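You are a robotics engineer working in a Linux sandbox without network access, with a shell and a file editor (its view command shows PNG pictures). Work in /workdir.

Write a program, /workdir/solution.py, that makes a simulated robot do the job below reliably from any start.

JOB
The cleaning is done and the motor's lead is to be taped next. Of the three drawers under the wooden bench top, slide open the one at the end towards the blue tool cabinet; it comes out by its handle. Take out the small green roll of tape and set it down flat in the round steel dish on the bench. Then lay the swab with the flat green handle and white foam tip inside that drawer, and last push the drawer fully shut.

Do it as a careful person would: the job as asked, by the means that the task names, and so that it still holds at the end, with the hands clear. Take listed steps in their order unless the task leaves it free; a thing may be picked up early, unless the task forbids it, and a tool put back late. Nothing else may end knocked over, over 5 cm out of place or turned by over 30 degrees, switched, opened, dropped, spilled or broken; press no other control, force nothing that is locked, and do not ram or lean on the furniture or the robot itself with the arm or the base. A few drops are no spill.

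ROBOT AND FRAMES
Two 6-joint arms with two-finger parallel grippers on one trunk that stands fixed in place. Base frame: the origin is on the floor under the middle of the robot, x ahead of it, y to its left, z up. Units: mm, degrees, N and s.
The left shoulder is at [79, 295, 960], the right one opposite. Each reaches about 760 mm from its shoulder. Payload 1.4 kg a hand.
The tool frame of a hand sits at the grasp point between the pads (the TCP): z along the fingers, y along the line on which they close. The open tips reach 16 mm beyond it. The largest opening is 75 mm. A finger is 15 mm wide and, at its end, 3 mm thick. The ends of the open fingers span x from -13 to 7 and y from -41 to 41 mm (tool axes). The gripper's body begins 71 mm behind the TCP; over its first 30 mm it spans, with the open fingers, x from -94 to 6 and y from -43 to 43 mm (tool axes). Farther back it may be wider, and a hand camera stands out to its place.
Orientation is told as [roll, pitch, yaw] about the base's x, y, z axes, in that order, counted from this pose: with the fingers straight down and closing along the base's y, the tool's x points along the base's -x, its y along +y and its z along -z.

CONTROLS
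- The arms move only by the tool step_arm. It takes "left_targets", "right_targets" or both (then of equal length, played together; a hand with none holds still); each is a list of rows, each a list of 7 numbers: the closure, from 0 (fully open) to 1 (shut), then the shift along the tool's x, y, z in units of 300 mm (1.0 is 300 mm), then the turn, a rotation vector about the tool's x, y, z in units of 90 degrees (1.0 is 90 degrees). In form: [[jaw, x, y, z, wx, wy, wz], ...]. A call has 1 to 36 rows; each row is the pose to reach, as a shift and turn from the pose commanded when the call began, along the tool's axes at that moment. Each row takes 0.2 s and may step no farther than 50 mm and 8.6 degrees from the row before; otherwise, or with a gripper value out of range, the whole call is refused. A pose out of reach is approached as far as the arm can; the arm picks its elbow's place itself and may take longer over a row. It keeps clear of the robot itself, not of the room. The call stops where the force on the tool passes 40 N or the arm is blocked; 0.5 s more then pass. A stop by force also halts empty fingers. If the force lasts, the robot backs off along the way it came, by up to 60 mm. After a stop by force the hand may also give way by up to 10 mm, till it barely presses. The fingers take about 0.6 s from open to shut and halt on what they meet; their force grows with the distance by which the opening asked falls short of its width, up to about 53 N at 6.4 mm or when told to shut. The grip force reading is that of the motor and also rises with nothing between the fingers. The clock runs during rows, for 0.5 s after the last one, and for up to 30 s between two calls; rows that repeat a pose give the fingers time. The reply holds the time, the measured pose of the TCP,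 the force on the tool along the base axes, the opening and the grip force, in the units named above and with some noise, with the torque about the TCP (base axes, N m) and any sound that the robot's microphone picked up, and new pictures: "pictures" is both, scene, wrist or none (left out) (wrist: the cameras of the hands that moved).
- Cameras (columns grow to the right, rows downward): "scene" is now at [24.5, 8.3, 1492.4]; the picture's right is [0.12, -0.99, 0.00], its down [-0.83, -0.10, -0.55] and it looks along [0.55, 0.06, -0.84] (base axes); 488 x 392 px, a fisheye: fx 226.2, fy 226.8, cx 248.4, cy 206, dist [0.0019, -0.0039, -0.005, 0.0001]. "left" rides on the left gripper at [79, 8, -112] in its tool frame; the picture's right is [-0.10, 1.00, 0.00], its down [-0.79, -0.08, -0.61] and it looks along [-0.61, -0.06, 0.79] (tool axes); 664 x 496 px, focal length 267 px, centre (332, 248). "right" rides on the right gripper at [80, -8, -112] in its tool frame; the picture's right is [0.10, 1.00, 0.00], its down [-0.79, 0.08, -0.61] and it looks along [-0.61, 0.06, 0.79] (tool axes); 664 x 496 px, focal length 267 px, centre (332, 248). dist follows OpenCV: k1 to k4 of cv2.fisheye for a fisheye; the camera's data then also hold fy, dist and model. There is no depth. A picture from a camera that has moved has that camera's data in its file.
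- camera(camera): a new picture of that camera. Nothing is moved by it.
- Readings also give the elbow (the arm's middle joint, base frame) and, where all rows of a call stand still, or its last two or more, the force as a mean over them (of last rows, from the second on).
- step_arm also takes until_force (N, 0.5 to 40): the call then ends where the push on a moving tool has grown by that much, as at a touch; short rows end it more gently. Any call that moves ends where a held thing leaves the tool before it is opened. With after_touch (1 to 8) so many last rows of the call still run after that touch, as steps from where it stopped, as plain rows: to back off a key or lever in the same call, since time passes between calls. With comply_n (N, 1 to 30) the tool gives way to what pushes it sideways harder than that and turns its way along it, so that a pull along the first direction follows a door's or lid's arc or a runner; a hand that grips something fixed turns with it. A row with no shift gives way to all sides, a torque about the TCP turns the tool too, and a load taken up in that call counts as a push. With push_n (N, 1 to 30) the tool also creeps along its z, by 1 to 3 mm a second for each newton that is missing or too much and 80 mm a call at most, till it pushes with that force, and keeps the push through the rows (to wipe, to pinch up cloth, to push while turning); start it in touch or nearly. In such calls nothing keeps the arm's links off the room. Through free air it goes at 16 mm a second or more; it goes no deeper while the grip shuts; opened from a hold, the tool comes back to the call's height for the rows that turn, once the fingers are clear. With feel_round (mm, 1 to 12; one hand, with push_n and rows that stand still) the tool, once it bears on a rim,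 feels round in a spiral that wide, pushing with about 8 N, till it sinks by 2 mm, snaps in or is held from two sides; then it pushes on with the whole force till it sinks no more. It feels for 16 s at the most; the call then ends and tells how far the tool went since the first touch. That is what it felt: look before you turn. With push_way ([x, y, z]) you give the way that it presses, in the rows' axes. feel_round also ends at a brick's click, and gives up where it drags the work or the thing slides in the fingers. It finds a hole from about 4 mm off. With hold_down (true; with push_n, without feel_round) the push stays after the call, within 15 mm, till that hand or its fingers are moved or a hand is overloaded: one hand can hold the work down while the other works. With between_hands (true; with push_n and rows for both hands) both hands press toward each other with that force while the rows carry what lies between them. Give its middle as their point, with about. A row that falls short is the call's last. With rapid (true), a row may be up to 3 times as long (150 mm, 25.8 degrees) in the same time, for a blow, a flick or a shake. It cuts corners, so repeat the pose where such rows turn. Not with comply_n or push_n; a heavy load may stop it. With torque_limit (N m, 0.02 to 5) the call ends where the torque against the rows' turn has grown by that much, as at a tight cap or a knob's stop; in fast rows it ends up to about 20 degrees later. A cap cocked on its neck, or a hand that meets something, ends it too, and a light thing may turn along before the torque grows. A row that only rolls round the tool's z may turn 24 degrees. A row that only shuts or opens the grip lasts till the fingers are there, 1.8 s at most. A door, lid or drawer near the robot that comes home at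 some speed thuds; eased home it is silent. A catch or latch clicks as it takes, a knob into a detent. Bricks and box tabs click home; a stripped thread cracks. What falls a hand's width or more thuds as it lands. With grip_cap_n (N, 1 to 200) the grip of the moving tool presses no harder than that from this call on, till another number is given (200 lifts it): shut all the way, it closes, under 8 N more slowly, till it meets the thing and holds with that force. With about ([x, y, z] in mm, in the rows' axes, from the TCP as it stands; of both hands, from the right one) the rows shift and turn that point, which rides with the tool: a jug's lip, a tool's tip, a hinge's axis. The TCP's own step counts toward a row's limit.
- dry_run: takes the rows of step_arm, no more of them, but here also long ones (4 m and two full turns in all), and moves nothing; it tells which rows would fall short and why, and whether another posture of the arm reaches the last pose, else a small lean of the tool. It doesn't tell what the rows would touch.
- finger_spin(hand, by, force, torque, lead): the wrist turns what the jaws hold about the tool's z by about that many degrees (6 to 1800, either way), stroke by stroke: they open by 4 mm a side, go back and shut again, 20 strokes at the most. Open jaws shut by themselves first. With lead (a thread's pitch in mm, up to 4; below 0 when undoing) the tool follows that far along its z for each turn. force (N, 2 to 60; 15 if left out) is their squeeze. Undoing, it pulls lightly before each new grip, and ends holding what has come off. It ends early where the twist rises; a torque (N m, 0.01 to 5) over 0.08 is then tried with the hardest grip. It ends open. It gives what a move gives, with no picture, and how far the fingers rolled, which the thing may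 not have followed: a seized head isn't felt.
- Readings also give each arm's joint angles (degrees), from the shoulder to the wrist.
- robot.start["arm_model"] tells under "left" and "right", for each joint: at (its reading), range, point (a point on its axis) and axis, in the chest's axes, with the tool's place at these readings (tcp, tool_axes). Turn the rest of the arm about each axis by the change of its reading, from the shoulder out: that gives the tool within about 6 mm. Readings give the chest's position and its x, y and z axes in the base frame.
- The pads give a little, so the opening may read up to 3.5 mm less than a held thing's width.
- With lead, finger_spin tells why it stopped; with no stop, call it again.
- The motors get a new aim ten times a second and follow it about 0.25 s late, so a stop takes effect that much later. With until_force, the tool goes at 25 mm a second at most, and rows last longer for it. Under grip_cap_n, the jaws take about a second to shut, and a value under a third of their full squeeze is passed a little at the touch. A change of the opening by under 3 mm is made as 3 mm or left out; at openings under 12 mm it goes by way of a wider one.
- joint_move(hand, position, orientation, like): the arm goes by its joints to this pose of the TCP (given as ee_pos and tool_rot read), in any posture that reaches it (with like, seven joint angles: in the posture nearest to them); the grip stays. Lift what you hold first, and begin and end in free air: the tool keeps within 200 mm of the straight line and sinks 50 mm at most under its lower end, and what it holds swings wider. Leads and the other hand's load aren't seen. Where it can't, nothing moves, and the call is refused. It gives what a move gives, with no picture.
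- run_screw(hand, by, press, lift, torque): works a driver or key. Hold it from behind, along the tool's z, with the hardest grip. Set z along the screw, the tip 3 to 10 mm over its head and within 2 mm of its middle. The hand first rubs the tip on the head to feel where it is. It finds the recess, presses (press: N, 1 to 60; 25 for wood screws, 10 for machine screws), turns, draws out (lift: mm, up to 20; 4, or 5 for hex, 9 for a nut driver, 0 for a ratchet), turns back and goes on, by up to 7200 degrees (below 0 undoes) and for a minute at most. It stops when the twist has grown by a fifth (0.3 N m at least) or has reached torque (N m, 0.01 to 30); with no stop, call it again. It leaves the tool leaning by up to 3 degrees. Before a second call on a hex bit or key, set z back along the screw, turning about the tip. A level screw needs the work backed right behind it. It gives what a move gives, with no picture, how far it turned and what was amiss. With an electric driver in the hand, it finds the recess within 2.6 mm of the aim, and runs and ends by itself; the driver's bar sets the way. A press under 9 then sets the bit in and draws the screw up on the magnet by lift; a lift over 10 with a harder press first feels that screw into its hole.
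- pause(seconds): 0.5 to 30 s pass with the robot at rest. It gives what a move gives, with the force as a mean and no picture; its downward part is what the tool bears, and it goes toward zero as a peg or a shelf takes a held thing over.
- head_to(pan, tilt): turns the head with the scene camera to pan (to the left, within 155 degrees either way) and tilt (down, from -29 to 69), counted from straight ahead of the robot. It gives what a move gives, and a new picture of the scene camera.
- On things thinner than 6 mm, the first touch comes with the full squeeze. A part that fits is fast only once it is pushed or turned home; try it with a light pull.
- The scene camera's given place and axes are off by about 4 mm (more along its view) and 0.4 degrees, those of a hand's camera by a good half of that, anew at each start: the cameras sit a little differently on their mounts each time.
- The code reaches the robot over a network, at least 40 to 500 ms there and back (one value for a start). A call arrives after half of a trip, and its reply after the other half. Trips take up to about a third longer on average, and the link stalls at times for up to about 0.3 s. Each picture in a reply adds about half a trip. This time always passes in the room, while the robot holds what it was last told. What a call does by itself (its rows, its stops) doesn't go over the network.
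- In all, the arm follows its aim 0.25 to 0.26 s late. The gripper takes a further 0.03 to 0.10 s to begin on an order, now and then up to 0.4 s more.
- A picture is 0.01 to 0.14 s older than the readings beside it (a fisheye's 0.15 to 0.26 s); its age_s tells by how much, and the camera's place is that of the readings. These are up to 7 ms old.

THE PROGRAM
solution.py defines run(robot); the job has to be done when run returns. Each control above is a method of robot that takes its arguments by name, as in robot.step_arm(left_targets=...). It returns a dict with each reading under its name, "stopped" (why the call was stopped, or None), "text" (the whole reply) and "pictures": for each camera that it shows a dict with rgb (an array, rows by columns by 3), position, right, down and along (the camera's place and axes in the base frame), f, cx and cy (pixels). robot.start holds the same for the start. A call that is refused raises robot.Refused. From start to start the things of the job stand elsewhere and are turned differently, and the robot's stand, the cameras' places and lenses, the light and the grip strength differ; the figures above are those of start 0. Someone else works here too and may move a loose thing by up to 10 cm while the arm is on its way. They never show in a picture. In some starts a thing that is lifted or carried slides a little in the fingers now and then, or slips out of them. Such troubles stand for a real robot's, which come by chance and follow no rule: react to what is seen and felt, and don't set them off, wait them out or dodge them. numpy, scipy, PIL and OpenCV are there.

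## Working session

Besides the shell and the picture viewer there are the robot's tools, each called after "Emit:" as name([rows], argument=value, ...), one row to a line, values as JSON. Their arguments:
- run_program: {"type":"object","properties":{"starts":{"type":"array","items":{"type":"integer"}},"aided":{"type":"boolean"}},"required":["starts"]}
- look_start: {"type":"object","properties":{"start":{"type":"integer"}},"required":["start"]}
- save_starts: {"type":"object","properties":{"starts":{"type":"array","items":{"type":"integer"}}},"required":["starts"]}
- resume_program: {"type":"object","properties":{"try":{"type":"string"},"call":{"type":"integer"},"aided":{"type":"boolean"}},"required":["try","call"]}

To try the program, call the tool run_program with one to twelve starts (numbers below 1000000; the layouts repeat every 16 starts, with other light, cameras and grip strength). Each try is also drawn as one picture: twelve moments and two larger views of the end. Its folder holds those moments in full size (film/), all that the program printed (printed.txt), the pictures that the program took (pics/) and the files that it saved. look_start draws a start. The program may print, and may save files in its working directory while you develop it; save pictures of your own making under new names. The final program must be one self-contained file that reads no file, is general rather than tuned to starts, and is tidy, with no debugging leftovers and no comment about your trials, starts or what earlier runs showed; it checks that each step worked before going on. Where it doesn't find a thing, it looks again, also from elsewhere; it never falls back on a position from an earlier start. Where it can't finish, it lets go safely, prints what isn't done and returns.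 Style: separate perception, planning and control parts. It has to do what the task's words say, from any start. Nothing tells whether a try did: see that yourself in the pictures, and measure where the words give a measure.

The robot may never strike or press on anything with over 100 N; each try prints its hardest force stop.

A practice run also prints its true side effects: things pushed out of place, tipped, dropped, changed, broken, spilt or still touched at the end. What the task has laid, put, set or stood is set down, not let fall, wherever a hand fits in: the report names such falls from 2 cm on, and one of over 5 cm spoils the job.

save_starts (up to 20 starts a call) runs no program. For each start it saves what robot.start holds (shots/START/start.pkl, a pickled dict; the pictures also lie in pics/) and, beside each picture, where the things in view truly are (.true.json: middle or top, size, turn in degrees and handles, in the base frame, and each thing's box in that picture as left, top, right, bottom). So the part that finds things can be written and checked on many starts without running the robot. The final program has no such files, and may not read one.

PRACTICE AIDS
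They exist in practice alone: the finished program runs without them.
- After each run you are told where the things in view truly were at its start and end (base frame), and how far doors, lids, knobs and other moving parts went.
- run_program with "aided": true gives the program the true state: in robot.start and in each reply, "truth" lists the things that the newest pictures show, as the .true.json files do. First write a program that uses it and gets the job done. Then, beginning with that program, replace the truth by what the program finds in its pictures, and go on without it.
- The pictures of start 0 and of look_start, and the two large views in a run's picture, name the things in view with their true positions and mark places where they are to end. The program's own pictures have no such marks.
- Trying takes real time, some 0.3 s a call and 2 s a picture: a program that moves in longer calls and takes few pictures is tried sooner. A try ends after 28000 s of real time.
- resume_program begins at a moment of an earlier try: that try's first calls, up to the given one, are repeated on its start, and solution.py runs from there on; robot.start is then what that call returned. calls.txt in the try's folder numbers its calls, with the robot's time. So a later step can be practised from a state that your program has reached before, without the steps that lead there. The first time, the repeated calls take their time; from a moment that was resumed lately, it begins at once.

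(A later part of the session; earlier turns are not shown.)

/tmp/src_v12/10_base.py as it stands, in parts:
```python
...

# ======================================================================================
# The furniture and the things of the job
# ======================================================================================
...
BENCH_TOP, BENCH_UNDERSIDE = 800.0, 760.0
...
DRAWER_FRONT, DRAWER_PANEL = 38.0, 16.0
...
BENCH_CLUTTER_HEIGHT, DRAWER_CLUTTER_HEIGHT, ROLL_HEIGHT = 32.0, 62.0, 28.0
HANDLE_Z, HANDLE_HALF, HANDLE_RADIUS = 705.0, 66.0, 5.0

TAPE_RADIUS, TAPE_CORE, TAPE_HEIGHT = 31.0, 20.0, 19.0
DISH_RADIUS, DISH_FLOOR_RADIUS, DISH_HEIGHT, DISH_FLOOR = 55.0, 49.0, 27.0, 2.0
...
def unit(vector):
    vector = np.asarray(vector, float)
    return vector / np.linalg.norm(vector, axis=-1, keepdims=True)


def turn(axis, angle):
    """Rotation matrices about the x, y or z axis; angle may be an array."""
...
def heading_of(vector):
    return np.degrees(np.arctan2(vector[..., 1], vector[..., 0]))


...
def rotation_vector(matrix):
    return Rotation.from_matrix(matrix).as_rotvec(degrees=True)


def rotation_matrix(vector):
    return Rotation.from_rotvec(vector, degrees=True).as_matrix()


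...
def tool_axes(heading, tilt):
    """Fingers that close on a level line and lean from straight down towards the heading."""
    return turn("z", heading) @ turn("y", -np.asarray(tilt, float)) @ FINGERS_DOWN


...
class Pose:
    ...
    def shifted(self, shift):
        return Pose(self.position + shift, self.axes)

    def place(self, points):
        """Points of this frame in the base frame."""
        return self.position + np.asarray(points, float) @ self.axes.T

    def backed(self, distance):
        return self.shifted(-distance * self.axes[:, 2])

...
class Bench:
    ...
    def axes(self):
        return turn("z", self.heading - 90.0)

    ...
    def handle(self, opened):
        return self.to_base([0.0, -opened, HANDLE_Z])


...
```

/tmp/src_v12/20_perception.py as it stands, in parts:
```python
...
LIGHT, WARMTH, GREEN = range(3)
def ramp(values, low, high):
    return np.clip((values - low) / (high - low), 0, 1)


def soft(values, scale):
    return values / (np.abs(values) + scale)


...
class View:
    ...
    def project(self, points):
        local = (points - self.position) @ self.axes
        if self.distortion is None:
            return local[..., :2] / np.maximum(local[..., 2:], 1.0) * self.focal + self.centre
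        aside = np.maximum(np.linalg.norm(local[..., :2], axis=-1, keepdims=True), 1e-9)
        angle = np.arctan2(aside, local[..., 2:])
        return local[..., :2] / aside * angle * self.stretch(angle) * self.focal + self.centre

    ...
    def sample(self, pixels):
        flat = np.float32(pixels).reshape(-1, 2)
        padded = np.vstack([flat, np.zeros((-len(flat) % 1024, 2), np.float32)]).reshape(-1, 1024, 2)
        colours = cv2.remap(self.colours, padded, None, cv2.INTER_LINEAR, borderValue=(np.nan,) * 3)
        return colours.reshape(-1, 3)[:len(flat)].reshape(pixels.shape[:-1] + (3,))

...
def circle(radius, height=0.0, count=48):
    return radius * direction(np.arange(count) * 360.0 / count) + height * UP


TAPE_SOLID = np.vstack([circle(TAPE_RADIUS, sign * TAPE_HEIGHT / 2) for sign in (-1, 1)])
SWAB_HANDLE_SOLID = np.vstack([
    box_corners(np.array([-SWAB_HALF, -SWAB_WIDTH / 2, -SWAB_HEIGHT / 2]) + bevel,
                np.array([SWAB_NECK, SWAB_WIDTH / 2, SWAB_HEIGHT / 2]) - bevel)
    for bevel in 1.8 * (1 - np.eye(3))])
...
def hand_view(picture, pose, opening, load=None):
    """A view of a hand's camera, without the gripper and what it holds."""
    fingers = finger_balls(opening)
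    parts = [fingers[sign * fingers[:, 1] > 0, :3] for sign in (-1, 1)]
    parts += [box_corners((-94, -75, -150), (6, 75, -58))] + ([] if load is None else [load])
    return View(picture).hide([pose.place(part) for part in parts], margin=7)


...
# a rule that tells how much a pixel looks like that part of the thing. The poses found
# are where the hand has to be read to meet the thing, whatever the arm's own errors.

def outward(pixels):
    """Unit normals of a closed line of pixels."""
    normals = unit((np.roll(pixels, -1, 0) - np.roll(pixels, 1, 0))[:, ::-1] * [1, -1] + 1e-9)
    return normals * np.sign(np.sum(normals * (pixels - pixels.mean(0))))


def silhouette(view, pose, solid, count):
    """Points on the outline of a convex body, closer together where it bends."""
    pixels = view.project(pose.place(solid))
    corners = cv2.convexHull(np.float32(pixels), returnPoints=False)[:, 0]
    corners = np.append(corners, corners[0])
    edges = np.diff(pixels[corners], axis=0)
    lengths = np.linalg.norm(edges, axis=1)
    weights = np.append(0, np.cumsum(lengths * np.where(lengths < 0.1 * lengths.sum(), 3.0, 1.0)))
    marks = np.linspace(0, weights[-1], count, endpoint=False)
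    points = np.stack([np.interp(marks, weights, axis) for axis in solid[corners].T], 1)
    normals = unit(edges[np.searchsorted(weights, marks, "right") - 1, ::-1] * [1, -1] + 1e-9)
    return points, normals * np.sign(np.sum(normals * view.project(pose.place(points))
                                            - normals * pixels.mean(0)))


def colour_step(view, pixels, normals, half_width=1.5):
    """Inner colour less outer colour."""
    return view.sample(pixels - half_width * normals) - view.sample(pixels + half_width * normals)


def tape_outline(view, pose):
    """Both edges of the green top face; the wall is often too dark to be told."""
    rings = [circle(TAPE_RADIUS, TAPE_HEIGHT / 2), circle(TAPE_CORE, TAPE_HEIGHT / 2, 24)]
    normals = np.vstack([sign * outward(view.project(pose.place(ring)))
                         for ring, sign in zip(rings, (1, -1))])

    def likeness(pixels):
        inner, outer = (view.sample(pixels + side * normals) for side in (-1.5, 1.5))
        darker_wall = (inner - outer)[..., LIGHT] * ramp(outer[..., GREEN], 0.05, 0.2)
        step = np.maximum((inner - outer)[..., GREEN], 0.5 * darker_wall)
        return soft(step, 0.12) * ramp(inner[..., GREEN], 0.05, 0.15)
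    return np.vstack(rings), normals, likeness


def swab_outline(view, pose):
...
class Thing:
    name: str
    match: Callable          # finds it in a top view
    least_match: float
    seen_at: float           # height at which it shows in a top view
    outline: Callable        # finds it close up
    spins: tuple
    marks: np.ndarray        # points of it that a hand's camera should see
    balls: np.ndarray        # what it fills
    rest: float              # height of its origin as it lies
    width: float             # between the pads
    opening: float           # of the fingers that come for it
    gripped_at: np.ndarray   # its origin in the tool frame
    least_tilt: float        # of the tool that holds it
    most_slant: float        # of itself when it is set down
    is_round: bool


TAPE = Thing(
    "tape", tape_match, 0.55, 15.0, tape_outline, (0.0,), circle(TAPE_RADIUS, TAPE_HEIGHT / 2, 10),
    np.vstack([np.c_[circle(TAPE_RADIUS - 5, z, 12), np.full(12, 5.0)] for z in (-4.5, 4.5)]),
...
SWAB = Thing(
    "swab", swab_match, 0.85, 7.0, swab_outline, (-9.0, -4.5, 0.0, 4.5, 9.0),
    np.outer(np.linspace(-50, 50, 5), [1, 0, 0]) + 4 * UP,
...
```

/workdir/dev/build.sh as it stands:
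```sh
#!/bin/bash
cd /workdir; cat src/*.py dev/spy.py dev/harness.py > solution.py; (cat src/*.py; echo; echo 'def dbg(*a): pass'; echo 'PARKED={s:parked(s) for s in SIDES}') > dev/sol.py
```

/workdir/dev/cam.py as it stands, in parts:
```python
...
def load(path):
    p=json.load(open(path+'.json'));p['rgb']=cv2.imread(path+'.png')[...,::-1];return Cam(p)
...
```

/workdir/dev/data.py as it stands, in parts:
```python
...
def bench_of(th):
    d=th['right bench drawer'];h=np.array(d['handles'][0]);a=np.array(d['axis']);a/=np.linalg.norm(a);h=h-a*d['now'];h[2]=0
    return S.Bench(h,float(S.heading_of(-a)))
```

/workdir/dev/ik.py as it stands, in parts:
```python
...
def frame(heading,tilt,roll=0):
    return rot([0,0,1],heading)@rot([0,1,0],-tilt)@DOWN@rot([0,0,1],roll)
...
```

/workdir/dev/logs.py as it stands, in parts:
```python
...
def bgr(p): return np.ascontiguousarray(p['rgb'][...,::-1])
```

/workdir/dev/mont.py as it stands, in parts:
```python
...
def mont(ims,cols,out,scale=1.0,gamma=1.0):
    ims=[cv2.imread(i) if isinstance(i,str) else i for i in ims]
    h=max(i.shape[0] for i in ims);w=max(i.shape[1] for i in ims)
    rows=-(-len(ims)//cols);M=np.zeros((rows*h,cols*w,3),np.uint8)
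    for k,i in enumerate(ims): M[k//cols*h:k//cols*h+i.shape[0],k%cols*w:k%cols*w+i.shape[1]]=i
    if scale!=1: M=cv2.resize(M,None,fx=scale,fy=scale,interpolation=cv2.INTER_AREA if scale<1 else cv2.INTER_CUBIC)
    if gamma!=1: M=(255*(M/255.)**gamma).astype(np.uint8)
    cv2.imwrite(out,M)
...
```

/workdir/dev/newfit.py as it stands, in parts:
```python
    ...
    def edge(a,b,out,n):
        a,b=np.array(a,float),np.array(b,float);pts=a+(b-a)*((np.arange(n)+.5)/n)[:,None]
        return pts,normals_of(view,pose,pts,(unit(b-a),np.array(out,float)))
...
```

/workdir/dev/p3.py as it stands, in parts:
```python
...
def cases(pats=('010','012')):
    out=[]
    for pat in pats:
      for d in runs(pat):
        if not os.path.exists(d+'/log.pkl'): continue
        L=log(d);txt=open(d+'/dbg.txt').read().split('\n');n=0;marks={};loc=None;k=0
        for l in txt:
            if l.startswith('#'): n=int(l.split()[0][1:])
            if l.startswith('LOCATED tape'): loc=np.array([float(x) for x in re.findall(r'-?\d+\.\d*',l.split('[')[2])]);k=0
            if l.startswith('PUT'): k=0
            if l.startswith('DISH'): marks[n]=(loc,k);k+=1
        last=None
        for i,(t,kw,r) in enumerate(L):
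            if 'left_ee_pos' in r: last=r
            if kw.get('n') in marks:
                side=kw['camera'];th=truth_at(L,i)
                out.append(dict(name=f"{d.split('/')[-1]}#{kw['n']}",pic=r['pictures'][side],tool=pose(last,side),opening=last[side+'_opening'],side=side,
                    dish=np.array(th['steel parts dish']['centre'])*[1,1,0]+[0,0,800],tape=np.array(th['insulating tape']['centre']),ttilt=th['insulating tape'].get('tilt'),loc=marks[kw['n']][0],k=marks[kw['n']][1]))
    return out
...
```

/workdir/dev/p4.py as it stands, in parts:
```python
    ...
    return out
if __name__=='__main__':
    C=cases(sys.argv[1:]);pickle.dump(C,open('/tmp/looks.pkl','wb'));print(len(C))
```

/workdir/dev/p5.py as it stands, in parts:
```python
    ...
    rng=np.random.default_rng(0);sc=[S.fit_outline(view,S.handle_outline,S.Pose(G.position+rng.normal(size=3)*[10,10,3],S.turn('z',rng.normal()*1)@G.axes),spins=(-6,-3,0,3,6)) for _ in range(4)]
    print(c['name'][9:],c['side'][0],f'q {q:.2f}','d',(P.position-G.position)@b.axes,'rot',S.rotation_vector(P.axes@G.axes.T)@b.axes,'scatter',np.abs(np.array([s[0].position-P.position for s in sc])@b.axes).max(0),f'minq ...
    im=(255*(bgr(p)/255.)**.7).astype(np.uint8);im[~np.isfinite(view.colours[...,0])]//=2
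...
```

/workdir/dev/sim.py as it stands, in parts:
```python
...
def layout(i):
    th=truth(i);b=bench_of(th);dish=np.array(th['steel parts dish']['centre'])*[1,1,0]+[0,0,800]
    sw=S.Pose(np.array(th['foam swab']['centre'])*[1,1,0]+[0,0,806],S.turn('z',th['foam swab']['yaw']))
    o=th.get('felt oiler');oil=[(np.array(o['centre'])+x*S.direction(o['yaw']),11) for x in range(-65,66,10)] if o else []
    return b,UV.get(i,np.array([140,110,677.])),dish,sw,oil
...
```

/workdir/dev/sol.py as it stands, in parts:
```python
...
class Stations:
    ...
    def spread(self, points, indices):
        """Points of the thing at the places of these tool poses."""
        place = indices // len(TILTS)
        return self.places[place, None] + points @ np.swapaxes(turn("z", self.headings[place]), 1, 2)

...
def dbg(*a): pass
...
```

View /workdir/v_handle.png

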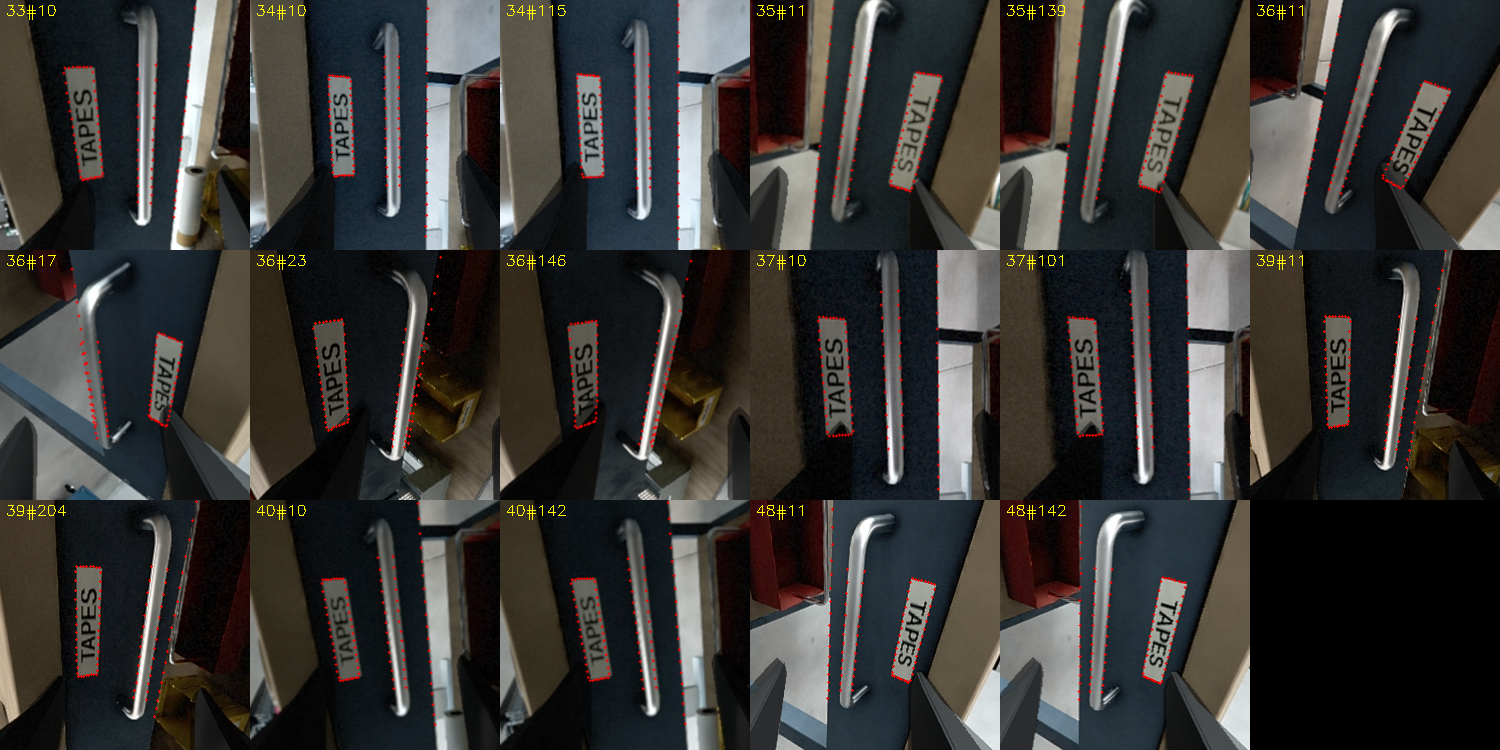

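```bash
cd /workdir && python3 - <<'EOF'
import re
p='src/20_perception.py';s=open(p).read()
a=s.index('def outward(pixels):');b=s.index('# ======================================================================================\n# Perception: the two loose things')
new='''def outward(pixels):
    """Unit normals of a closed line of pixels."""
    normals = unit((np.roll(pixels, -1, 0) - np.roll(pixels, 1, 0))[:, ::-1] * [1, -1] + 1e-9)
    return normals * np.sign(np.sum(normals * (pixels - pixels.mean(0))))


def silhouette(view, pose, solid, count):
    """Points on the outline of a convex body, closer together where it bends."""
    pixels = view.project(pose.place(solid))
    corners = cv2.convexHull(np.float32(pixels), returnPoints=False)[:, 0]
    corners = np.append(corners, corners[0])
    edges = np.diff(pixels[corners], axis=0)
    lengths = np.linalg.norm(edges, axis=1)
    weights = np.append(0, np.cumsum(lengths * np.where(lengths < 0.1 * lengths.sum(), 3.0, 1.0)))
    marks = np.linspace(0, weights[-1], count, endpoint=False)
    points = np.stack([np.interp(marks, weights, axis) for axis in solid[corners].T], 1)
    normals = unit(edges[np.searchsorted(weights, marks, "right") - 1, ::-1] * [1, -1] + 1e-9)
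    return points, normals * np.sign(np.sum(normals * view.project(pose.place(points))
                                            - normals * pixels.mean(0)))


def straight_edge(view, pose, middle, half, outside, count):
    points = middle + np.outer(np.linspace(-1, 1, count + 2)[1:-1], half)
    start, end, beyond = view.project(pose.place([points[0], points[-1], points[0] + outside]))
    normal = unit((end - start)[::-1] * [1, -1] + 1e-9)
    return points, np.tile(normal * np.sign(normal @ (beyond - start)), (count, 1))


def colours_across(view, pixels, normals):
    """The colours just inside and just outside an edge."""
    return view.sample(pixels - 1.5 * normals), view.sample(pixels + 1.5 * normals)


def tape_outline(view, pose):
    """Both edges of the green top face, and the foot and sides of the wall."""
    rings = [circle(TAPE_RADIUS, TAPE_HEIGHT / 2), circle(TAPE_CORE, TAPE_HEIGHT / 2, 24)]
    wall, wall_normals = silhouette(view, pose, TAPE_SOLID, 48)
    low = wall[:, 2] < TAPE_HEIGHT / 2 - 1
    normals = np.vstack([sign * outward(view.project(pose.place(ring)))
                         for ring, sign in zip(rings, (1, -1))] + [wall_normals[low]])

    def likeness(pixels):
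        inner, outer = colours_across(view, pixels, normals)
        darker_wall = (inner - outer)[..., LIGHT] * ramp(outer[..., GREEN], 0.05, 0.2)
        step = np.maximum((inner - outer)[..., GREEN], 0.5 * darker_wall)
        return soft(step, 0.12) * ramp(inner[..., GREEN], 0.05, 0.15)
    return np.vstack(rings + [wall[low]]), normals, likeness


def swab_outline(view, pose):
    points, normals = silhouette(view, pose, SWAB_HANDLE_SOLID, 90)

    def likeness(pixels):
        inner, outer = colours_across(view, pixels, normals)
        return soft((inner - outer)[..., GREEN], 0.08)
    return points, normals, likeness


def dish_outline(view, pose):
    """The rim, inside which the steel is greyer than the wood around the dish."""
    rim = circle(DISH_RADIUS, DISH_HEIGHT, 72)
    normals = outward(view.project(pose.place(rim)))
    around = view.sample(view.project(pose.place(circle(1.5 * DISH_RADIUS))))[:, WARMTH]
    wood = np.nanmedian(around) if np.isfinite(around).any() else np.nan

    def likeness(pixels):
        inner, outer = colours_across(view, pixels, normals)
        step = inner - outer
        return ((0.75 * soft(-step[..., WARMTH], 0.1) + 0.35 * soft(np.abs(step[..., LIGHT]), 0.2))
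                * ramp(wood - inner[..., WARMTH], 0.03, 0.15))
    return rim, normals, likeness


def front_outline(view, pose):
    """The steel bar, the white label and the lower edge of the drawer's dark blue front."""
    across, _, up = np.eye(3)
    flank = HANDLE_RADIUS * unit(np.cross(across, (view.position - pose.position) @ pose.axes))
    label, (half_width, half_height) = np.array([0.0, DRAWER_FRONT, LABEL_Z - HANDLE_Z]), LABEL_HALF
    edges = [([0.0, DRAWER_FRONT, FRONT_LOW - HANDLE_Z], 110.0 * across, up, 20)]
    for sign in (-1, 1):
        edges += [(sign * flank, 52.0 * across, sign * flank, 14),
                  (label + sign * half_height * up, half_width * across, sign * up, 14),
                  (label + sign * half_width * across, half_height * up, sign * across, 8)]
    points, normals = map(np.vstack, zip(*(straight_edge(view, pose, *edge) for edge in edges)))

    def likeness(pixels):
        inner, outer = colours_across(view, pixels, normals)
        step = inner - outer
        return 0.7 * soft(step[..., LIGHT], 0.3) + 0.5 * soft(step[..., WARMTH], 0.15)
    return points, normals, likeness


def rough_matches(view, outline, pose_of, reach):
    """The best of the outlines of some likely poses, each tried at shifts across the picture."""
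    guess = pose_of(np.zeros(FREEDOMS))
    pixel = max((guess.position - view.position) @ view.axes[:, 2], 80.0) / view.focal[0]
    steps = 3.0 * np.arange(-int(reach / pixel / 3), int(reach / pixel / 3) + 1)
    shifts = np.stack(np.meshgrid(steps, steps), -1).reshape(-1, 2)
    remoteness = np.linalg.norm(shifts, axis=1) * pixel / reach
    shifts, remoteness = shifts[remoteness <= 1], remoteness[remoteness <= 1]
    matches = []
    for values in np.random.default_rng(0).normal(size=(48, FREEDOMS)) * np.linspace(0, 1, 48)[:, None]**0.25:
        pose = pose_of(values)
        points, _, likeness = outline(view, pose)
        pixels = (view.project(pose.place(points)) - view.project(pose.position)
                  + view.project(guess.position) + shifts[:, None])
        score = np.nan_to_num(likeness(pixels)).mean(1) - 0.04 * remoteness**2
        matches.append((score.max(), values, points, pixels[score.argmax()]))
    return [optimize.least_squares(
        lambda tried: np.append(0.3 * (view.project(pose_of(tried).place(points)) - pixels), tried),
        values, max_nfev=5).x for _, values, points, pixels in sorted(matches, key=lambda match: -match[0])[:4]]


def refine_match(view, outline, pose_of, values):
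    """Draws an outline to the edges near it: its merit, the share that agrees, and the values."""
    for span in (8.0, 5.0, 3.5, 2.5):
        points, normals, likeness = outline(view, pose_of(values))
        pixels = view.project(pose_of(values).place(points))
        offsets = np.arange(-span, span + 0.1, 0.25)
        scores = likeness(pixels + offsets[:, None, None] * normals)
        seen = np.isfinite(scores).all(0)
        scores = np.nan_to_num(scores) - 0.03 * (offsets[:, None] / span)**2
        found = pixels + offsets[scores.argmax(0), None] * normals
        good = seen & (scores.max(0) > 0.3)
        if good.sum() < 10:
            return -1.0, 0.0, values

        def misses(tried):
            return ((view.project(pose_of(tried).place(points)) - found) * normals).sum(1)

        values = optimize.least_squares(
            lambda tried: np.append(0.4 * span * np.arctan(misses(tried)[good] / (0.5 * span)), tried),
            values, max_nfev=10).x
    agrees = good & (np.abs(misses(values)) < 1.5)
    count = max(seen.sum(), 0.4 * len(seen))
    return scores.max(0)[agrees].sum() / count - 0.004 * values @ values, agrees.sum() / count, values


def fit_outline(view, outline, pose_of, reach):
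    """The values that fit the picture, or None; pose_of makes a pose of values of unit spread."""
    merit, agreeing, values = max((refine_match(view, outline, pose_of, values)
                                   for values in rough_matches(view, outline, pose_of, reach)),
                                  key=lambda match: match[0])
    dbg("   fit", outline.__name__, merit, agreeing, values)
    return values if agreeing > 0.5 else None


@dataclass(frozen=True)
class Sighting:
    """Where a thing lies for one hand, and the turn by which that hand is read askew."""
    pose: Pose
    skew: np.ndarray

    def as_seen_from(self, tool):
        return Pose(tool.position + self.skew @ (self.pose.position - tool.position), self.skew @ self.pose.axes)


def sight(view, tool, outline, expected, doubt=1.0, spin=0.0, lean=0.0):
    """A new sighting of a thing near an expected one, or None.

    The hand droops about a point behind it. The thing may lie aside, spun or leaning."""
    guess = expected.as_seen_from(tool)
    pivot = tool.position - DROOP_LEVER * tool.axes[:, 2] * [1, 1, 0]

    def droop(values):
        return rotation_matrix(doubt * 3.5 * values[:3])

    def pose_of(values):
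        moved = guess.position + doubt * values[3:6] * [12.0, 12.0, 4.0 + 0.5 * lean]
        return Pose(pivot + droop(values) @ (moved - pivot),
                    droop(values) @ guess.axes @ rotation_matrix(doubt * values[6:] * [lean, lean, spin]))

    values = fit_outline(view, outline, pose_of, 45.0 * doubt)
    if values is None:
        return None
    found, skew = pose_of(values), droop(values) @ expected.skew
    return Sighting(Pose(tool.position + skew.T @ (found.position - tool.position), skew.T @ found.axes), skew)


def sight_held(view, tool, outline, hold):
    """How a thing sits between the pads, which let it slide and turn only along them, or None."""
    def pose_of(values):
        return Pose(tool.place(hold.position * [1, 0, 1] + values[:3] * [5.0, 1.2, 5.0]),
                    tool.axes @ rotation_matrix(values[3:6] * [2.5, 8.0, 2.5]) @ hold.axes)

    values = fit_outline(view, outline, pose_of, 14.0)
    return None if values is None else pose_of(values).relative_to(tool)


def search_dish(view, tool, expected):
    """Looks for the dish at its expected place and then in a ring around it."""
    for shift in (np.zeros(3), *circle(75.0, count=7)):
        seen = sight(view, tool, dish_outline, replace(expected, pose=expected.pose.shifted(shift)))
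        seen = seen and sight(view, tool, dish_outline, seen, doubt=0.4)
        if seen and -20.0 < seen.pose.position[2] - BENCH_TOP < 50.0:
            return seen
    return None


'''
s=s[:a]+new+s[b:]
s=s.replace('''# are where the hand has to be read to meet the thing, whatever the arm's own errors.
''','''# are where the hand has to be read to meet the thing, whatever the arm's own errors.

FREEDOMS, DROOP_LEVER = 9, 260.0

''')
s=re.sub(r'HANDLE_SOLID = np.vstack\(\[circle\(HANDLE_RADIUS.*\n.*\n','',s)
s=s.replace("    spins: tuple\n","    spin: float              # doubt about its heading\n").replace("tape_outline, (0.0,),","tape_outline, 0.0,").replace("(-9.0, -4.5, 0.0, 4.5, 9.0)","5.0")
open(p,'w').write(s)
p='src/10_base.py';s=open(p).read()
s=s.replace("HANDLE_Z, HANDLE_HALF, HANDLE_RADIUS = 705.0, 66.0, 5.0\n","HANDLE_Z, HANDLE_HALF, HANDLE_RADIUS = 705.0, 66.0, 5.0\nLABEL_Z, LABEL_HALF, FRONT_LOW = 735.0, (40.0, 9.0), 655.0\n")
s=s.replace('''    def backed(self, distance):''','''    def relative_to(self, frame):
        return Pose((self.position - frame.position) @ frame.axes, frame.axes.T @ self.axes)

    def backed(self, distance):''')
open(p,'w').write(s)
EOF
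dev/build.sh
cat > dev/p6.py <<'EOF'
from data import *
from sol import *
import pickle,time
LAST=[]
S.dbg=lambda *a:LAST.append(a)
def setup(c):
    T=c['tool'];th=c['th'];b=bench_of(th);k=c['kind'];load=None;spin=0.0
    if k=='handle': G=Pose(b.handle(th['right bench drawer']['now']),b.axes);o=front_outline;spin=1.0
    if k=='tape': G=Pose(np.array(th['insulating tape']['centre']),np.eye(3));o=tape_outline
    if k=='dish': G=Pose(np.array(th['steel parts dish']['centre'])*[1,1,0]+[0,0,800],np.eye(3));o=dish_outline;load=np.array([-2,0,9])+TAPE_SOLID@tool_axes(0,35)
    if k=='swab': R=turn('z',th['foam swab']['yaw']);G=Pose(np.array(th['foam swab']['centre'])*[1,1,0]+[0,0,806 if th['foam swab']['centre'][2]>760 else 673.5],R);o=swab_outline;spin=5.0
    return T,G,o,spin,hand_view(c['pic'],T,c['opening'],load)
def tile(c,view,o,A):
    im=(255*(bgr(c['pic'])/255.)**.7).astype(np.uint8);im[~np.isfinite(view.colours[...,0])]//=2
    px=view.project(A.place(o(view,A)[0]));cc=px.mean(0)
    for x in px: cv2.circle(im,tuple(np.int32(x+.5)),1,(0,0,255),-1)
    im=cv2.warpAffine(im,np.float32([[1,0,-cc[0]+100],[0,1,-cc[1]+100]]),(200,200));cv2.putText(im,c['name'][9:],(5,15),0,0.5,(0,255,255));return im
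if __name__=='__main__':
  kinds=sys.argv[1].split(',')
  C=[c for c in pickle.load(open('/tmp/looks.pkl','rb')) if c['kind'] in kinds];ims=[]
  rng=np.random.default_rng(1)
  for c in C[int(sys.argv[2]) if len(sys.argv)>2 else 0:int(sys.argv[3]) if len(sys.argv)>3 else None]:
    T,G,o,spin,view=setup(c);t0=time.time()
    s=sight(view,T,o,Sighting(G,np.eye(3)),spin=spin);t1=time.time();_,_,m,a,v=LAST[-1]
    if s is None: print(c['name'][9:],'NONE',f'm {m:.2f} q {a:.2f}');ims.append(tile(c,view,o,G));continue
    s2=sight(view,T,o,Sighting(Pose(G.position+rng.normal(size=3)*[8,8,0],turn('z',rng.normal()*spin)@G.axes),np.eye(3)),spin=spin)
    B=turn('z',heading_of(T.axes[:,2]))
    print(c['name'][9:],c['side'][0],f'tilt{np.degrees(np.arccos(-T.axes[2,2])):.0f} h{T.position[2]-G.position[2]:.0f}',f'm {m:.2f} q {a:.2f}','skew',rotation_vector(s.skew)@B,'d',(s.pose.position-G.position)@B,f'zres {v[5]*4:.1f}','sc',s2 and round(np.linalg.norm(s2.pose.position-s.pose.position),1),f'{t1-t0:.1f}s',flush=True)
    ims.append(tile(c,view,o,s.as_seen_from(T)))
  mont(ims,9,f'/workdir/v_{kinds[0]}.png',1.0)
EOF
cd dev; export OMP_NUM_THREADS=1; (python3 p6.py tape > /tmp/h.txt &  python3 p6.py swab > /tmp/d.txt; wait); cat /tmp/h.txt /tmp/d.txt
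```

```text
32#50 l tilt33 h103 m 0.78 q 0.96 skew [ 1.8 -0.3 -0.9] d [ 4.3 -5.3  0.7] zres -0.0 sc 0.2 4.2s
32#53 l tilt29 h40 m 0.75 q 0.95 skew [ 2.1 -0.  -0.6] d [ 4.5 -4.8  0.8] zres 0.8 sc 0.2 4.3s
32#59 l tilt30 h9 m 0.74 q 0.96 skew [ 1.8  0.6 -1.1] d [ 5.4 -7.5 -0.8] zres 0.4 sc 0.1 4.1s
38#27 l tilt1 h86 m 0.68 q 0.84 skew [ 1.6 -5.3 -0.9] d [-3.7 -7.1  3. ] zres 2.4 sc 0.5 5.0s
38#29 l tilt6 h47 m 0.73 q 0.90 skew [ 2.3 -1.8  0. ] d [ 3.4 -3.2  1.9] zres 1.0 sc 0.6 3.0s
38#36 l tilt5 h8 m 0.73 q 0.92 skew [ 1.8 -1.7 -2. ] d [ 3.5 -2.7 -1.9] zres -2.5 sc 0.2 5.1s
33#28 l tilt29 h87 m 0.68 q 0.86 skew [-4.7 -1.4 -0.1] d [-4.5 -0.4  2.6] zres -0.4 sc 1.3 5.0s
33#33 l tilt30 h44 m 0.66 q 0.86 skew [-4.8 -1.5  0.2] d [-5.8 -1.   1.9] zres -1.5 sc 0.1 4.7s
33#39 l tilt31 h7 m 0.43 q 0.54 skew [-5.4 -0.7 -0.1] d [-7.2 -1.2 -0.7] zres -2.2 sc 1.5 3.8s
33#66 l tilt29 h88 m 0.67 q 0.86 skew [-5.  -1.6 -0.2] d [-4.7 -0.2  3.3] zres -0.3 sc 0.3 4.9s
33#69 l tilt30 h44 m 0.62 q 0.79 skew [-4.8 -1.8 -0.6] d [-5.7 -1.2  2.7] zres -1.3 sc 0.1 4.2s
33#75 l tilt31 h8 m 0.39 q 0.51 skew [-5.8 -0.7 -0.1] d [-6.2 -1.2 -0.2] zres -1.8 sc 0.4 5.3s
33#100 l tilt29 h87 m 0.69 q 0.87 skew [-4.6 -1.5 -0.4] d [-5.4 -0.8  3.3] zres 0.1 sc 0.6 4.0s
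33#104 l tilt30 h45 m 0.63 q 0.80 skew [-4.5 -1.8  0.6] d [-4.9 -1.   2.8] zres -1.5 sc 0.1 4.4s
33#110 NONE m 0.37 q 0.48
33#133 l tilt34 h87 m 0.67 q 0.85 skew [-5.3 -1.6  0.4] d [-6.2  1.2  2.6] zres -1.6 sc 1.1 4.0s
33#139 l tilt35 h44 m 0.60 q 0.76 skew [-4.8 -1.1 -0.1] d [-5.5 -0.5  2.5] zres -0.3 sc 0.1 6.0s
33#147 NONE m 0.04 q 0.10
33#153 l tilt27 h87 m 0.57 q 0.83 skew [-1.6 -6.   0.7] d [ 1.  -0.7  8.9] zres -3.6 sc 0.1 4.9s
33#156 l tilt31 h50 m 0.41 q 0.73 skew [-1.3 -6.1  0.2] d [ 1.8 -1.5  9.1] zres -5.2 sc 0.1 4.2s
33#162 NONE m 0.23 q 0.41
33#183 l tilt32 h86 m 0.63 q 0.89 skew [ 0.  -6.3 -0.9] d [ 0.4 -0.8 11.9] zres -3.4 sc 0.1 3.8s
33#185 l tilt36 h48 m 0.54 q 0.81 skew [ 0.1 -6.3 -0.5] d [-0.4 -3.1 11.1] zres -5.7 sc 0.3 5.2s
33#190 l tilt38 h19 m 0.38 q 0.61 skew [ 0.2 -5.  -0.3] d [-7.1 -1.4 13.3] zres -0.5 sc 0.8 6.6s
34#25 l tilt29 h89 m 0.76 q 0.95 skew [ 0.2 -1.6  0.4] d [2.9 6.2 3.3] zres -0.3 sc 0.4 2.5s
34#28 l tilt31 h44 m 0.74 q 0.92 skew [ 1.4 -1.2  0.4] d [4.2 5.2 2.2] zres -0.5 sc 0.0 3.1s
34#34 l tilt31 h9 m 0.70 q 0.88 skew [ 2.3 -1.2  0.4] d [6.  4.5 0.5] zres -2.2 sc 0.2 3.2s
35#26 l tilt42 h102 m 0.75 q 0.96 skew [-0.1 -4.9 -1.7] d [  7.3 -12.   17.9] zres 3.0 sc 0.3 3.9s
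35#30 l tilt44 h55 m 0.73 q 0.93 skew [-0.2 -4.2 -2.3] d [  4.6 -15.9  17.1] zres 3.8 sc 0.1 4.8s
35#37 l tilt45 h22 m 0.71 q 0.93 skew [-0.7 -4.2 -2.4] d [  3.9 -17.1  15.9] zres 2.5 sc 0.9 5.1s
36#43 l tilt37 h113 m 0.76 q 0.95 skew [-1.5 -2.1 -1.5] d [ 0.7 -3.5  5.4] zres -0.2 sc 0.2 3.2s
36#48 l tilt35 h44 m 0.72 q 0.89 skew [-1.3 -1.5 -0.4] d [ 2.5 -4.6  4.3] zres 0.3 sc 0.1 4.0s
36#55 l tilt37 h11 m 0.72 q 0.90 skew [-1.6 -1.6 -0.6] d [ 2.4 -3.8  2.2] zres -2.1 sc 0.0 4.2s
36#80 NONE m -1.00 q 0.00
36#86 NONE m -1.00 q 0.00
36#92 NONE m -1.00 q 0.00
37#26 r tilt42 h139 m 0.81 q 0.98 skew [ 1.5 -1.9 -0.3] d [-3.6 -1.3  6. ] zres 0.3 sc 0.5 3.1s
37#30 r tilt42 h45 m 0.66 q 0.82 skew [ 1.7 -2.1  0.4] d [0.5 1.8 5.3] zres -1.0 sc 0.6 6.5s
37#36 r tilt42 h17 m 0.62 q 0.81 skew [ 2.  -2.  -0.1] d [ 1.3 -0.3  3.9] zres -2.1 sc 0.1 4.3s
39#27 r tilt40 h97 m 0.78 q 0.96 skew [-2.9  2.5  0.6] d [ 5.3  0.  -8.6] zres -1.3 sc 0.2 6.8s
39#30 r tilt39 h30 m 0.72 q 0.92 skew [-2.5  2.8 -0.2] d [ 8.6 -0.3 -8.9] zres -0.8 sc 0.2 2.2s
39#38 r tilt40 h2 m 0.67 q 0.89 skew [-2.9  3.1 -0.1] d [  9.7  -0.7 -10.8] zres -2.0 sc 0.3 4.6s
39#58 l tilt37 h120 m 0.74 q 0.91 skew [-1.8 -1.6 -0.9] d [-2.3  0.8  4.6] zres 0.4 sc 0.2 3.1s
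39#63 l tilt35 h50 m 0.68 q 0.83 skew [-2.  -1.2 -0.2] d [-0.1 -0.8  5.6] zres 2.4 sc 0.1 2.8s
39#71 l tilt36 h10 m 0.51 q 0.65 skew [-2.  -1.3  0.1] d [-1.9  1.   2.6] zres -1.0 sc 0.3 3.0s
39#92 l tilt47 h93 m 0.67 q 0.84 skew [-0.  -0.4  0.1] d [-1.  -0.8  0.8] zres -0.7 sc 0.4 3.8s
39#98 l tilt46 h44 m 0.55 q 0.68 skew [ 0.8 -0.5 -0.1] d [0.7 0.3 0.8] zres -1.0 sc 0.1 2.8s
39#104 l tilt47 h5 m 0.30 q 0.52 skew [-0.3  4.8 -0.1] d [11.9 -0.3 -4.2] zres 11.6 sc 14.7 4.1s
39#123 l tilt47 h94 m 0.65 q 0.81 skew [ 0.3 -0.8  0. ] d [-1.3 -1.   1.1] zres -1.5 sc 0.8 4.2s
39#129 l tilt45 h41 m 0.54 q 0.67 skew [ 0.9 -0.3 -0.1] d [-0.6  0.3  1.3] zres 0.4 sc 0.1 3.2s
39#135 l tilt47 h6 m 0.39 q 0.56 skew [-0.4  1.1  0.7] d [ 0.   4.7 -0.9] zres 2.8 sc 2.2 3.6s
40#26 r tilt2 h93 m 0.68 q 0.86 skew [ 1.3 -4.3 -0.6] d [ 7.   7.6 -2.2] zres -2.9 sc 1.2 5.1s
40#28 r tilt3 h36 m 0.65 q 0.83 skew [-0.8 -2.8  0.1] d [10.  -1.5 -3.3] zres -3.9 sc 0.1 3.2s
40#34 r tilt4 h8 m 0.54 q 0.77 skew [ 0.2 -3.   0.3] d [10.8  1.5 -3.5] zres -4.5 sc 0.2 4.5s
40#52 r tilt47 h98 m 0.53 q 0.84 skew [ 2.2 -4.1 -0. ] d [ 4.1 -0.3  8.4] zres -5.2 sc 1.6 3.0s
40#55 r tilt49 h49 m 0.33 q 0.54 skew [ 1.3 -3.9 -0.1] d [ 2.7 -1.4  9.4] zres -3.8 sc 0.2 3.3s
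40#61 NONE m 0.24 q 0.48
40#68 r tilt47 h100 m 0.68 q 0.87 skew [ 5.4 -2.3  0.2] d [7.7 0.5 5.7] zres -1.8 sc 1.3 3.8s
40#71 r tilt47 h46 m 0.61 q 0.81 skew [ 5.1 -2.7 -0.3] d [10.8 -1.9  8.7] zres -0.2 sc 0.1 5.7s
40#77 r tilt48 h13 m 0.48 q 0.71 skew [ 5.3 -2.6  0. ] d [10.5 -0.2  6.1] zres -2.5 sc 0.8 4.2s
48#33 l tilt33 h99 m 0.78 q 0.98 skew [ 1.6 -0.7 -1. ] d [-3.4 -3.8  5.1] zres 3.5 sc 0.4 2.9s
48#35 l tilt30 h44 m 0.76 q 0.97 skew [ 1.7 -0.1 -0.8] d [-2.2 -5.3  5.2] zres 4.9 sc 0.3 2.5s
48#43 l tilt31 h9 m 0.73 q 0.93 skew [ 1.6 -0.  -0.1] d [-1.6 -3.3  4. ] zres 3.9 sc 0.1 3.7s
48#63 l tilt47 h95 m 0.69 q 0.89 skew [ 2.1  0.4 -1.2] d [-2.2 -4.2 -1.2] zres -0.1 sc 0.3 2.5s
48#67 l tilt43 h40 m 0.70 q 0.90 skew [ 2.8  0.3 -0.8] d [-2.2 -4.4 -0.2] zres 0.8 sc 0.3 3.5s
48#73 l tilt46 h4 m 0.38 q 0.54 skew [ 3.7  5.3 -0.4] d [12.1 -2.7 -5.4] zres 12.1 sc None 3.0s
32#82 l tilt31 h92 m 0.86 q 1.00 skew [ 0.7  2.1 -0.5] d [ 5.1 -2.8 -6.7] zres -1.7 sc 0.9 3.6s
32#86 l tilt30 h26 m 0.86 q 1.00 skew [ 1.   1.2 -0.5] d [ 4.6 -2.6 -6.8] zres -4.1 sc 0.2 2.0s
32#91 l tilt31 h7 m 0.85 q 1.00 skew [ 0.5  1.  -0.5] d [ 5.2 -2.5 -7.5] zres -5.3 sc 0.2 3.3s
38#59 l tilt2 h89 m 0.82 q 1.00 skew [1.8 1.2 0.3] d [ 5.4  3.5 -4. ] zres -3.8 sc 0.4 2.2s
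38#64 l tilt1 h32 m 0.83 q 1.00 skew [0.2 0.9 0.2] d [ 1.7  5.6 -5.3] zres -5.3 sc 0.1 3.1s
38#66 l tilt0 h31 m 0.84 q 1.00 skew [-1.8  0.6  0.2] d [-1.1  6.3 -4.7] zres -4.7 sc 0.2 1.8s
38#71 l tilt0 h9 m 0.83 q 0.99 skew [-1.4 -0.1  0.3] d [ 4.9  1.9 -7.1] zres -7.1 sc 1.1 4.0s
34#56 r tilt18 h102 m 0.79 q 0.98 skew [ 2.3 -1.7 -0.2] d [17.6 -8.5  5.3] zres 3.0 sc 0.4 3.0s
34#65 r tilt9 h12 m 0.72 q 0.90 skew [1.  1.3 0.1] d [ 7.8 -5.7 -3.1] zres -2.2 sc 2.0 2.1s
34#67 r tilt15 h29 m 0.68 q 0.91 skew [-0.3 -5.8 -0.3] d [20.7 -9.3 11.9] zres 4.9 sc 0.2 3.0s
34#72 r tilt10 h22 m 0.73 q 0.91 skew [-1.4  2.   0.4] d [ 9.8 -2.8 -3.5] zres -2.0 sc 3.6 3.6s
34#75 r tilt15 h30 m 0.73 q 0.91 skew [-0.  -0.6  0.2] d [13.9 -3.4  1.5] zres 0.8 sc 1.6 5.0s
34#81 r tilt15 h8 m 0.72 q 0.92 skew [-1.8  0.4  0.2] d [ 6.3 -1.5 -5.4] zres -5.0 sc 0.1 6.0s
35#81 l tilt40 h94 m 0.83 q 0.98 skew [-0.4  1.4  0.6] d [17.3  3.1 -3.1] zres 1.1 sc 0.6 4.6s
35#84 l tilt40 h30 m 0.69 q 0.84 skew [ 2.  -2.4 -1.6] d [15.5 -4.3  8.6] zres 1.6 sc 0.9 4.9s
35#91 l tilt40 h95 m 0.83 q 0.99 skew [0.7 1.8 0.4] d [21.6 -0.1 -4.7] zres 0.5 sc 0.5 3.0s
35#95 l tilt40 h32 m 0.80 q 0.98 skew [0.9 1.8 0.1] d [23.8 -2.  -0.6] zres 4.8 sc 0.3 4.5s
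35#97 l tilt40 h34 m 0.80 q 0.98 skew [ 0.5  1.6 -0. ] d [23.4 -1.7  1.5] zres 6.1 sc 0.4 3.4s
35#102 l tilt41 h14 m 0.73 q 0.94 skew [ 0.3  2.6 -0.1] d [32.1 -2.4  0.5] zres 8.1 sc 20.6 4.3s
36#99 l tilt47 h101 m 0.84 q 1.00 skew [-1.3 -0.7 -0.3] d [ 1.4 -3.1  2.7] zres 0.3 sc 0.8 3.8s
36#103 l tilt46 h33 m 0.74 q 0.89 skew [-2.  -1.5 -0.1] d [ 0.9 -1.8  5.3] zres 0.5 sc 0.2 5.8s
36#109 l tilt47 h12 m 0.78 q 0.95 skew [-1.5 -0.9 -0.2] d [-1.6 -1.1  2.7] zres -0.1 sc 0.1 5.4s
37#57 r tilt17 h99 m 0.84 q 1.00 skew [-2.   2.9  0.2] d [10.   5.2 -2.5] zres 1.4 sc 0.2 3.5s
37#59 r tilt15 h34 m 0.82 q 1.00 skew [ 1.8  3.3 -0.2] d [ 8.7 -0.9 -1.7] zres 2.2 sc 0.6 3.0s
37#65 r tilt15 h10 m 0.81 q 1.00 skew [ 2.2  3.3 -0.4] d [ 7.  -2.5 -2.9] zres 1.0 sc 0.1 4.7s
39#156 l tilt21 h99 m 0.81 q 1.00 skew [1.8 3.9 0.2] d [14.1 -1.1 -2.1] zres 4.4 sc 1.4 3.1s
39#158 l tilt20 h40 m 0.81 q 1.00 skew [1.2 4.  0.5] d [13.9  2.  -1.3] zres 5.0 sc 0.9 5.4s
39#164 l tilt20 h10 m 0.74 q 0.94 skew [-1.2  2.2  0.5] d [19.2 -0.4 -7.7] zres -4.3 sc 0.7 3.2s
40#97 r tilt3 h96 m 0.80 q 0.96 skew [-5.8 -0.4 -1.6] d [ 3.8 17.4  3.2] zres 3.1 sc 0.4 3.8s
40#99 r tilt0 h44 m 0.73 q 0.86 skew [ 0.7 -5.  -1.7] d [-11.2  -1.5  -0.1] zres -0.1 sc 0.4 3.0s
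40#105 r tilt0 h9 m 0.70 q 0.82 skew [-3.4 -0.7 -1.8] d [-4.   6.1 -3.3] zres -3.4 sc 17.8 5.7s
48#96 l tilt31 h93 m 0.85 q 1.00 skew [-0.7  1.5 -0.2] d [-2.8  2.1 -3.7] zres -0.2 sc 0.2 1.6s
48#98 l tilt30 h30 m 0.85 q 1.00 skew [ 0.9  0.4 -0.7] d [-2.3 -1.7 -3.4] zres -2.5 sc 0.2 2.5s
48#103 l tilt30 h7 m 0.84 q 1.00 skew [ 0.3  0.2 -0.6] d [-1.3 -1.4 -4.1] zres -3.6 sc 0.0 4.7s
```

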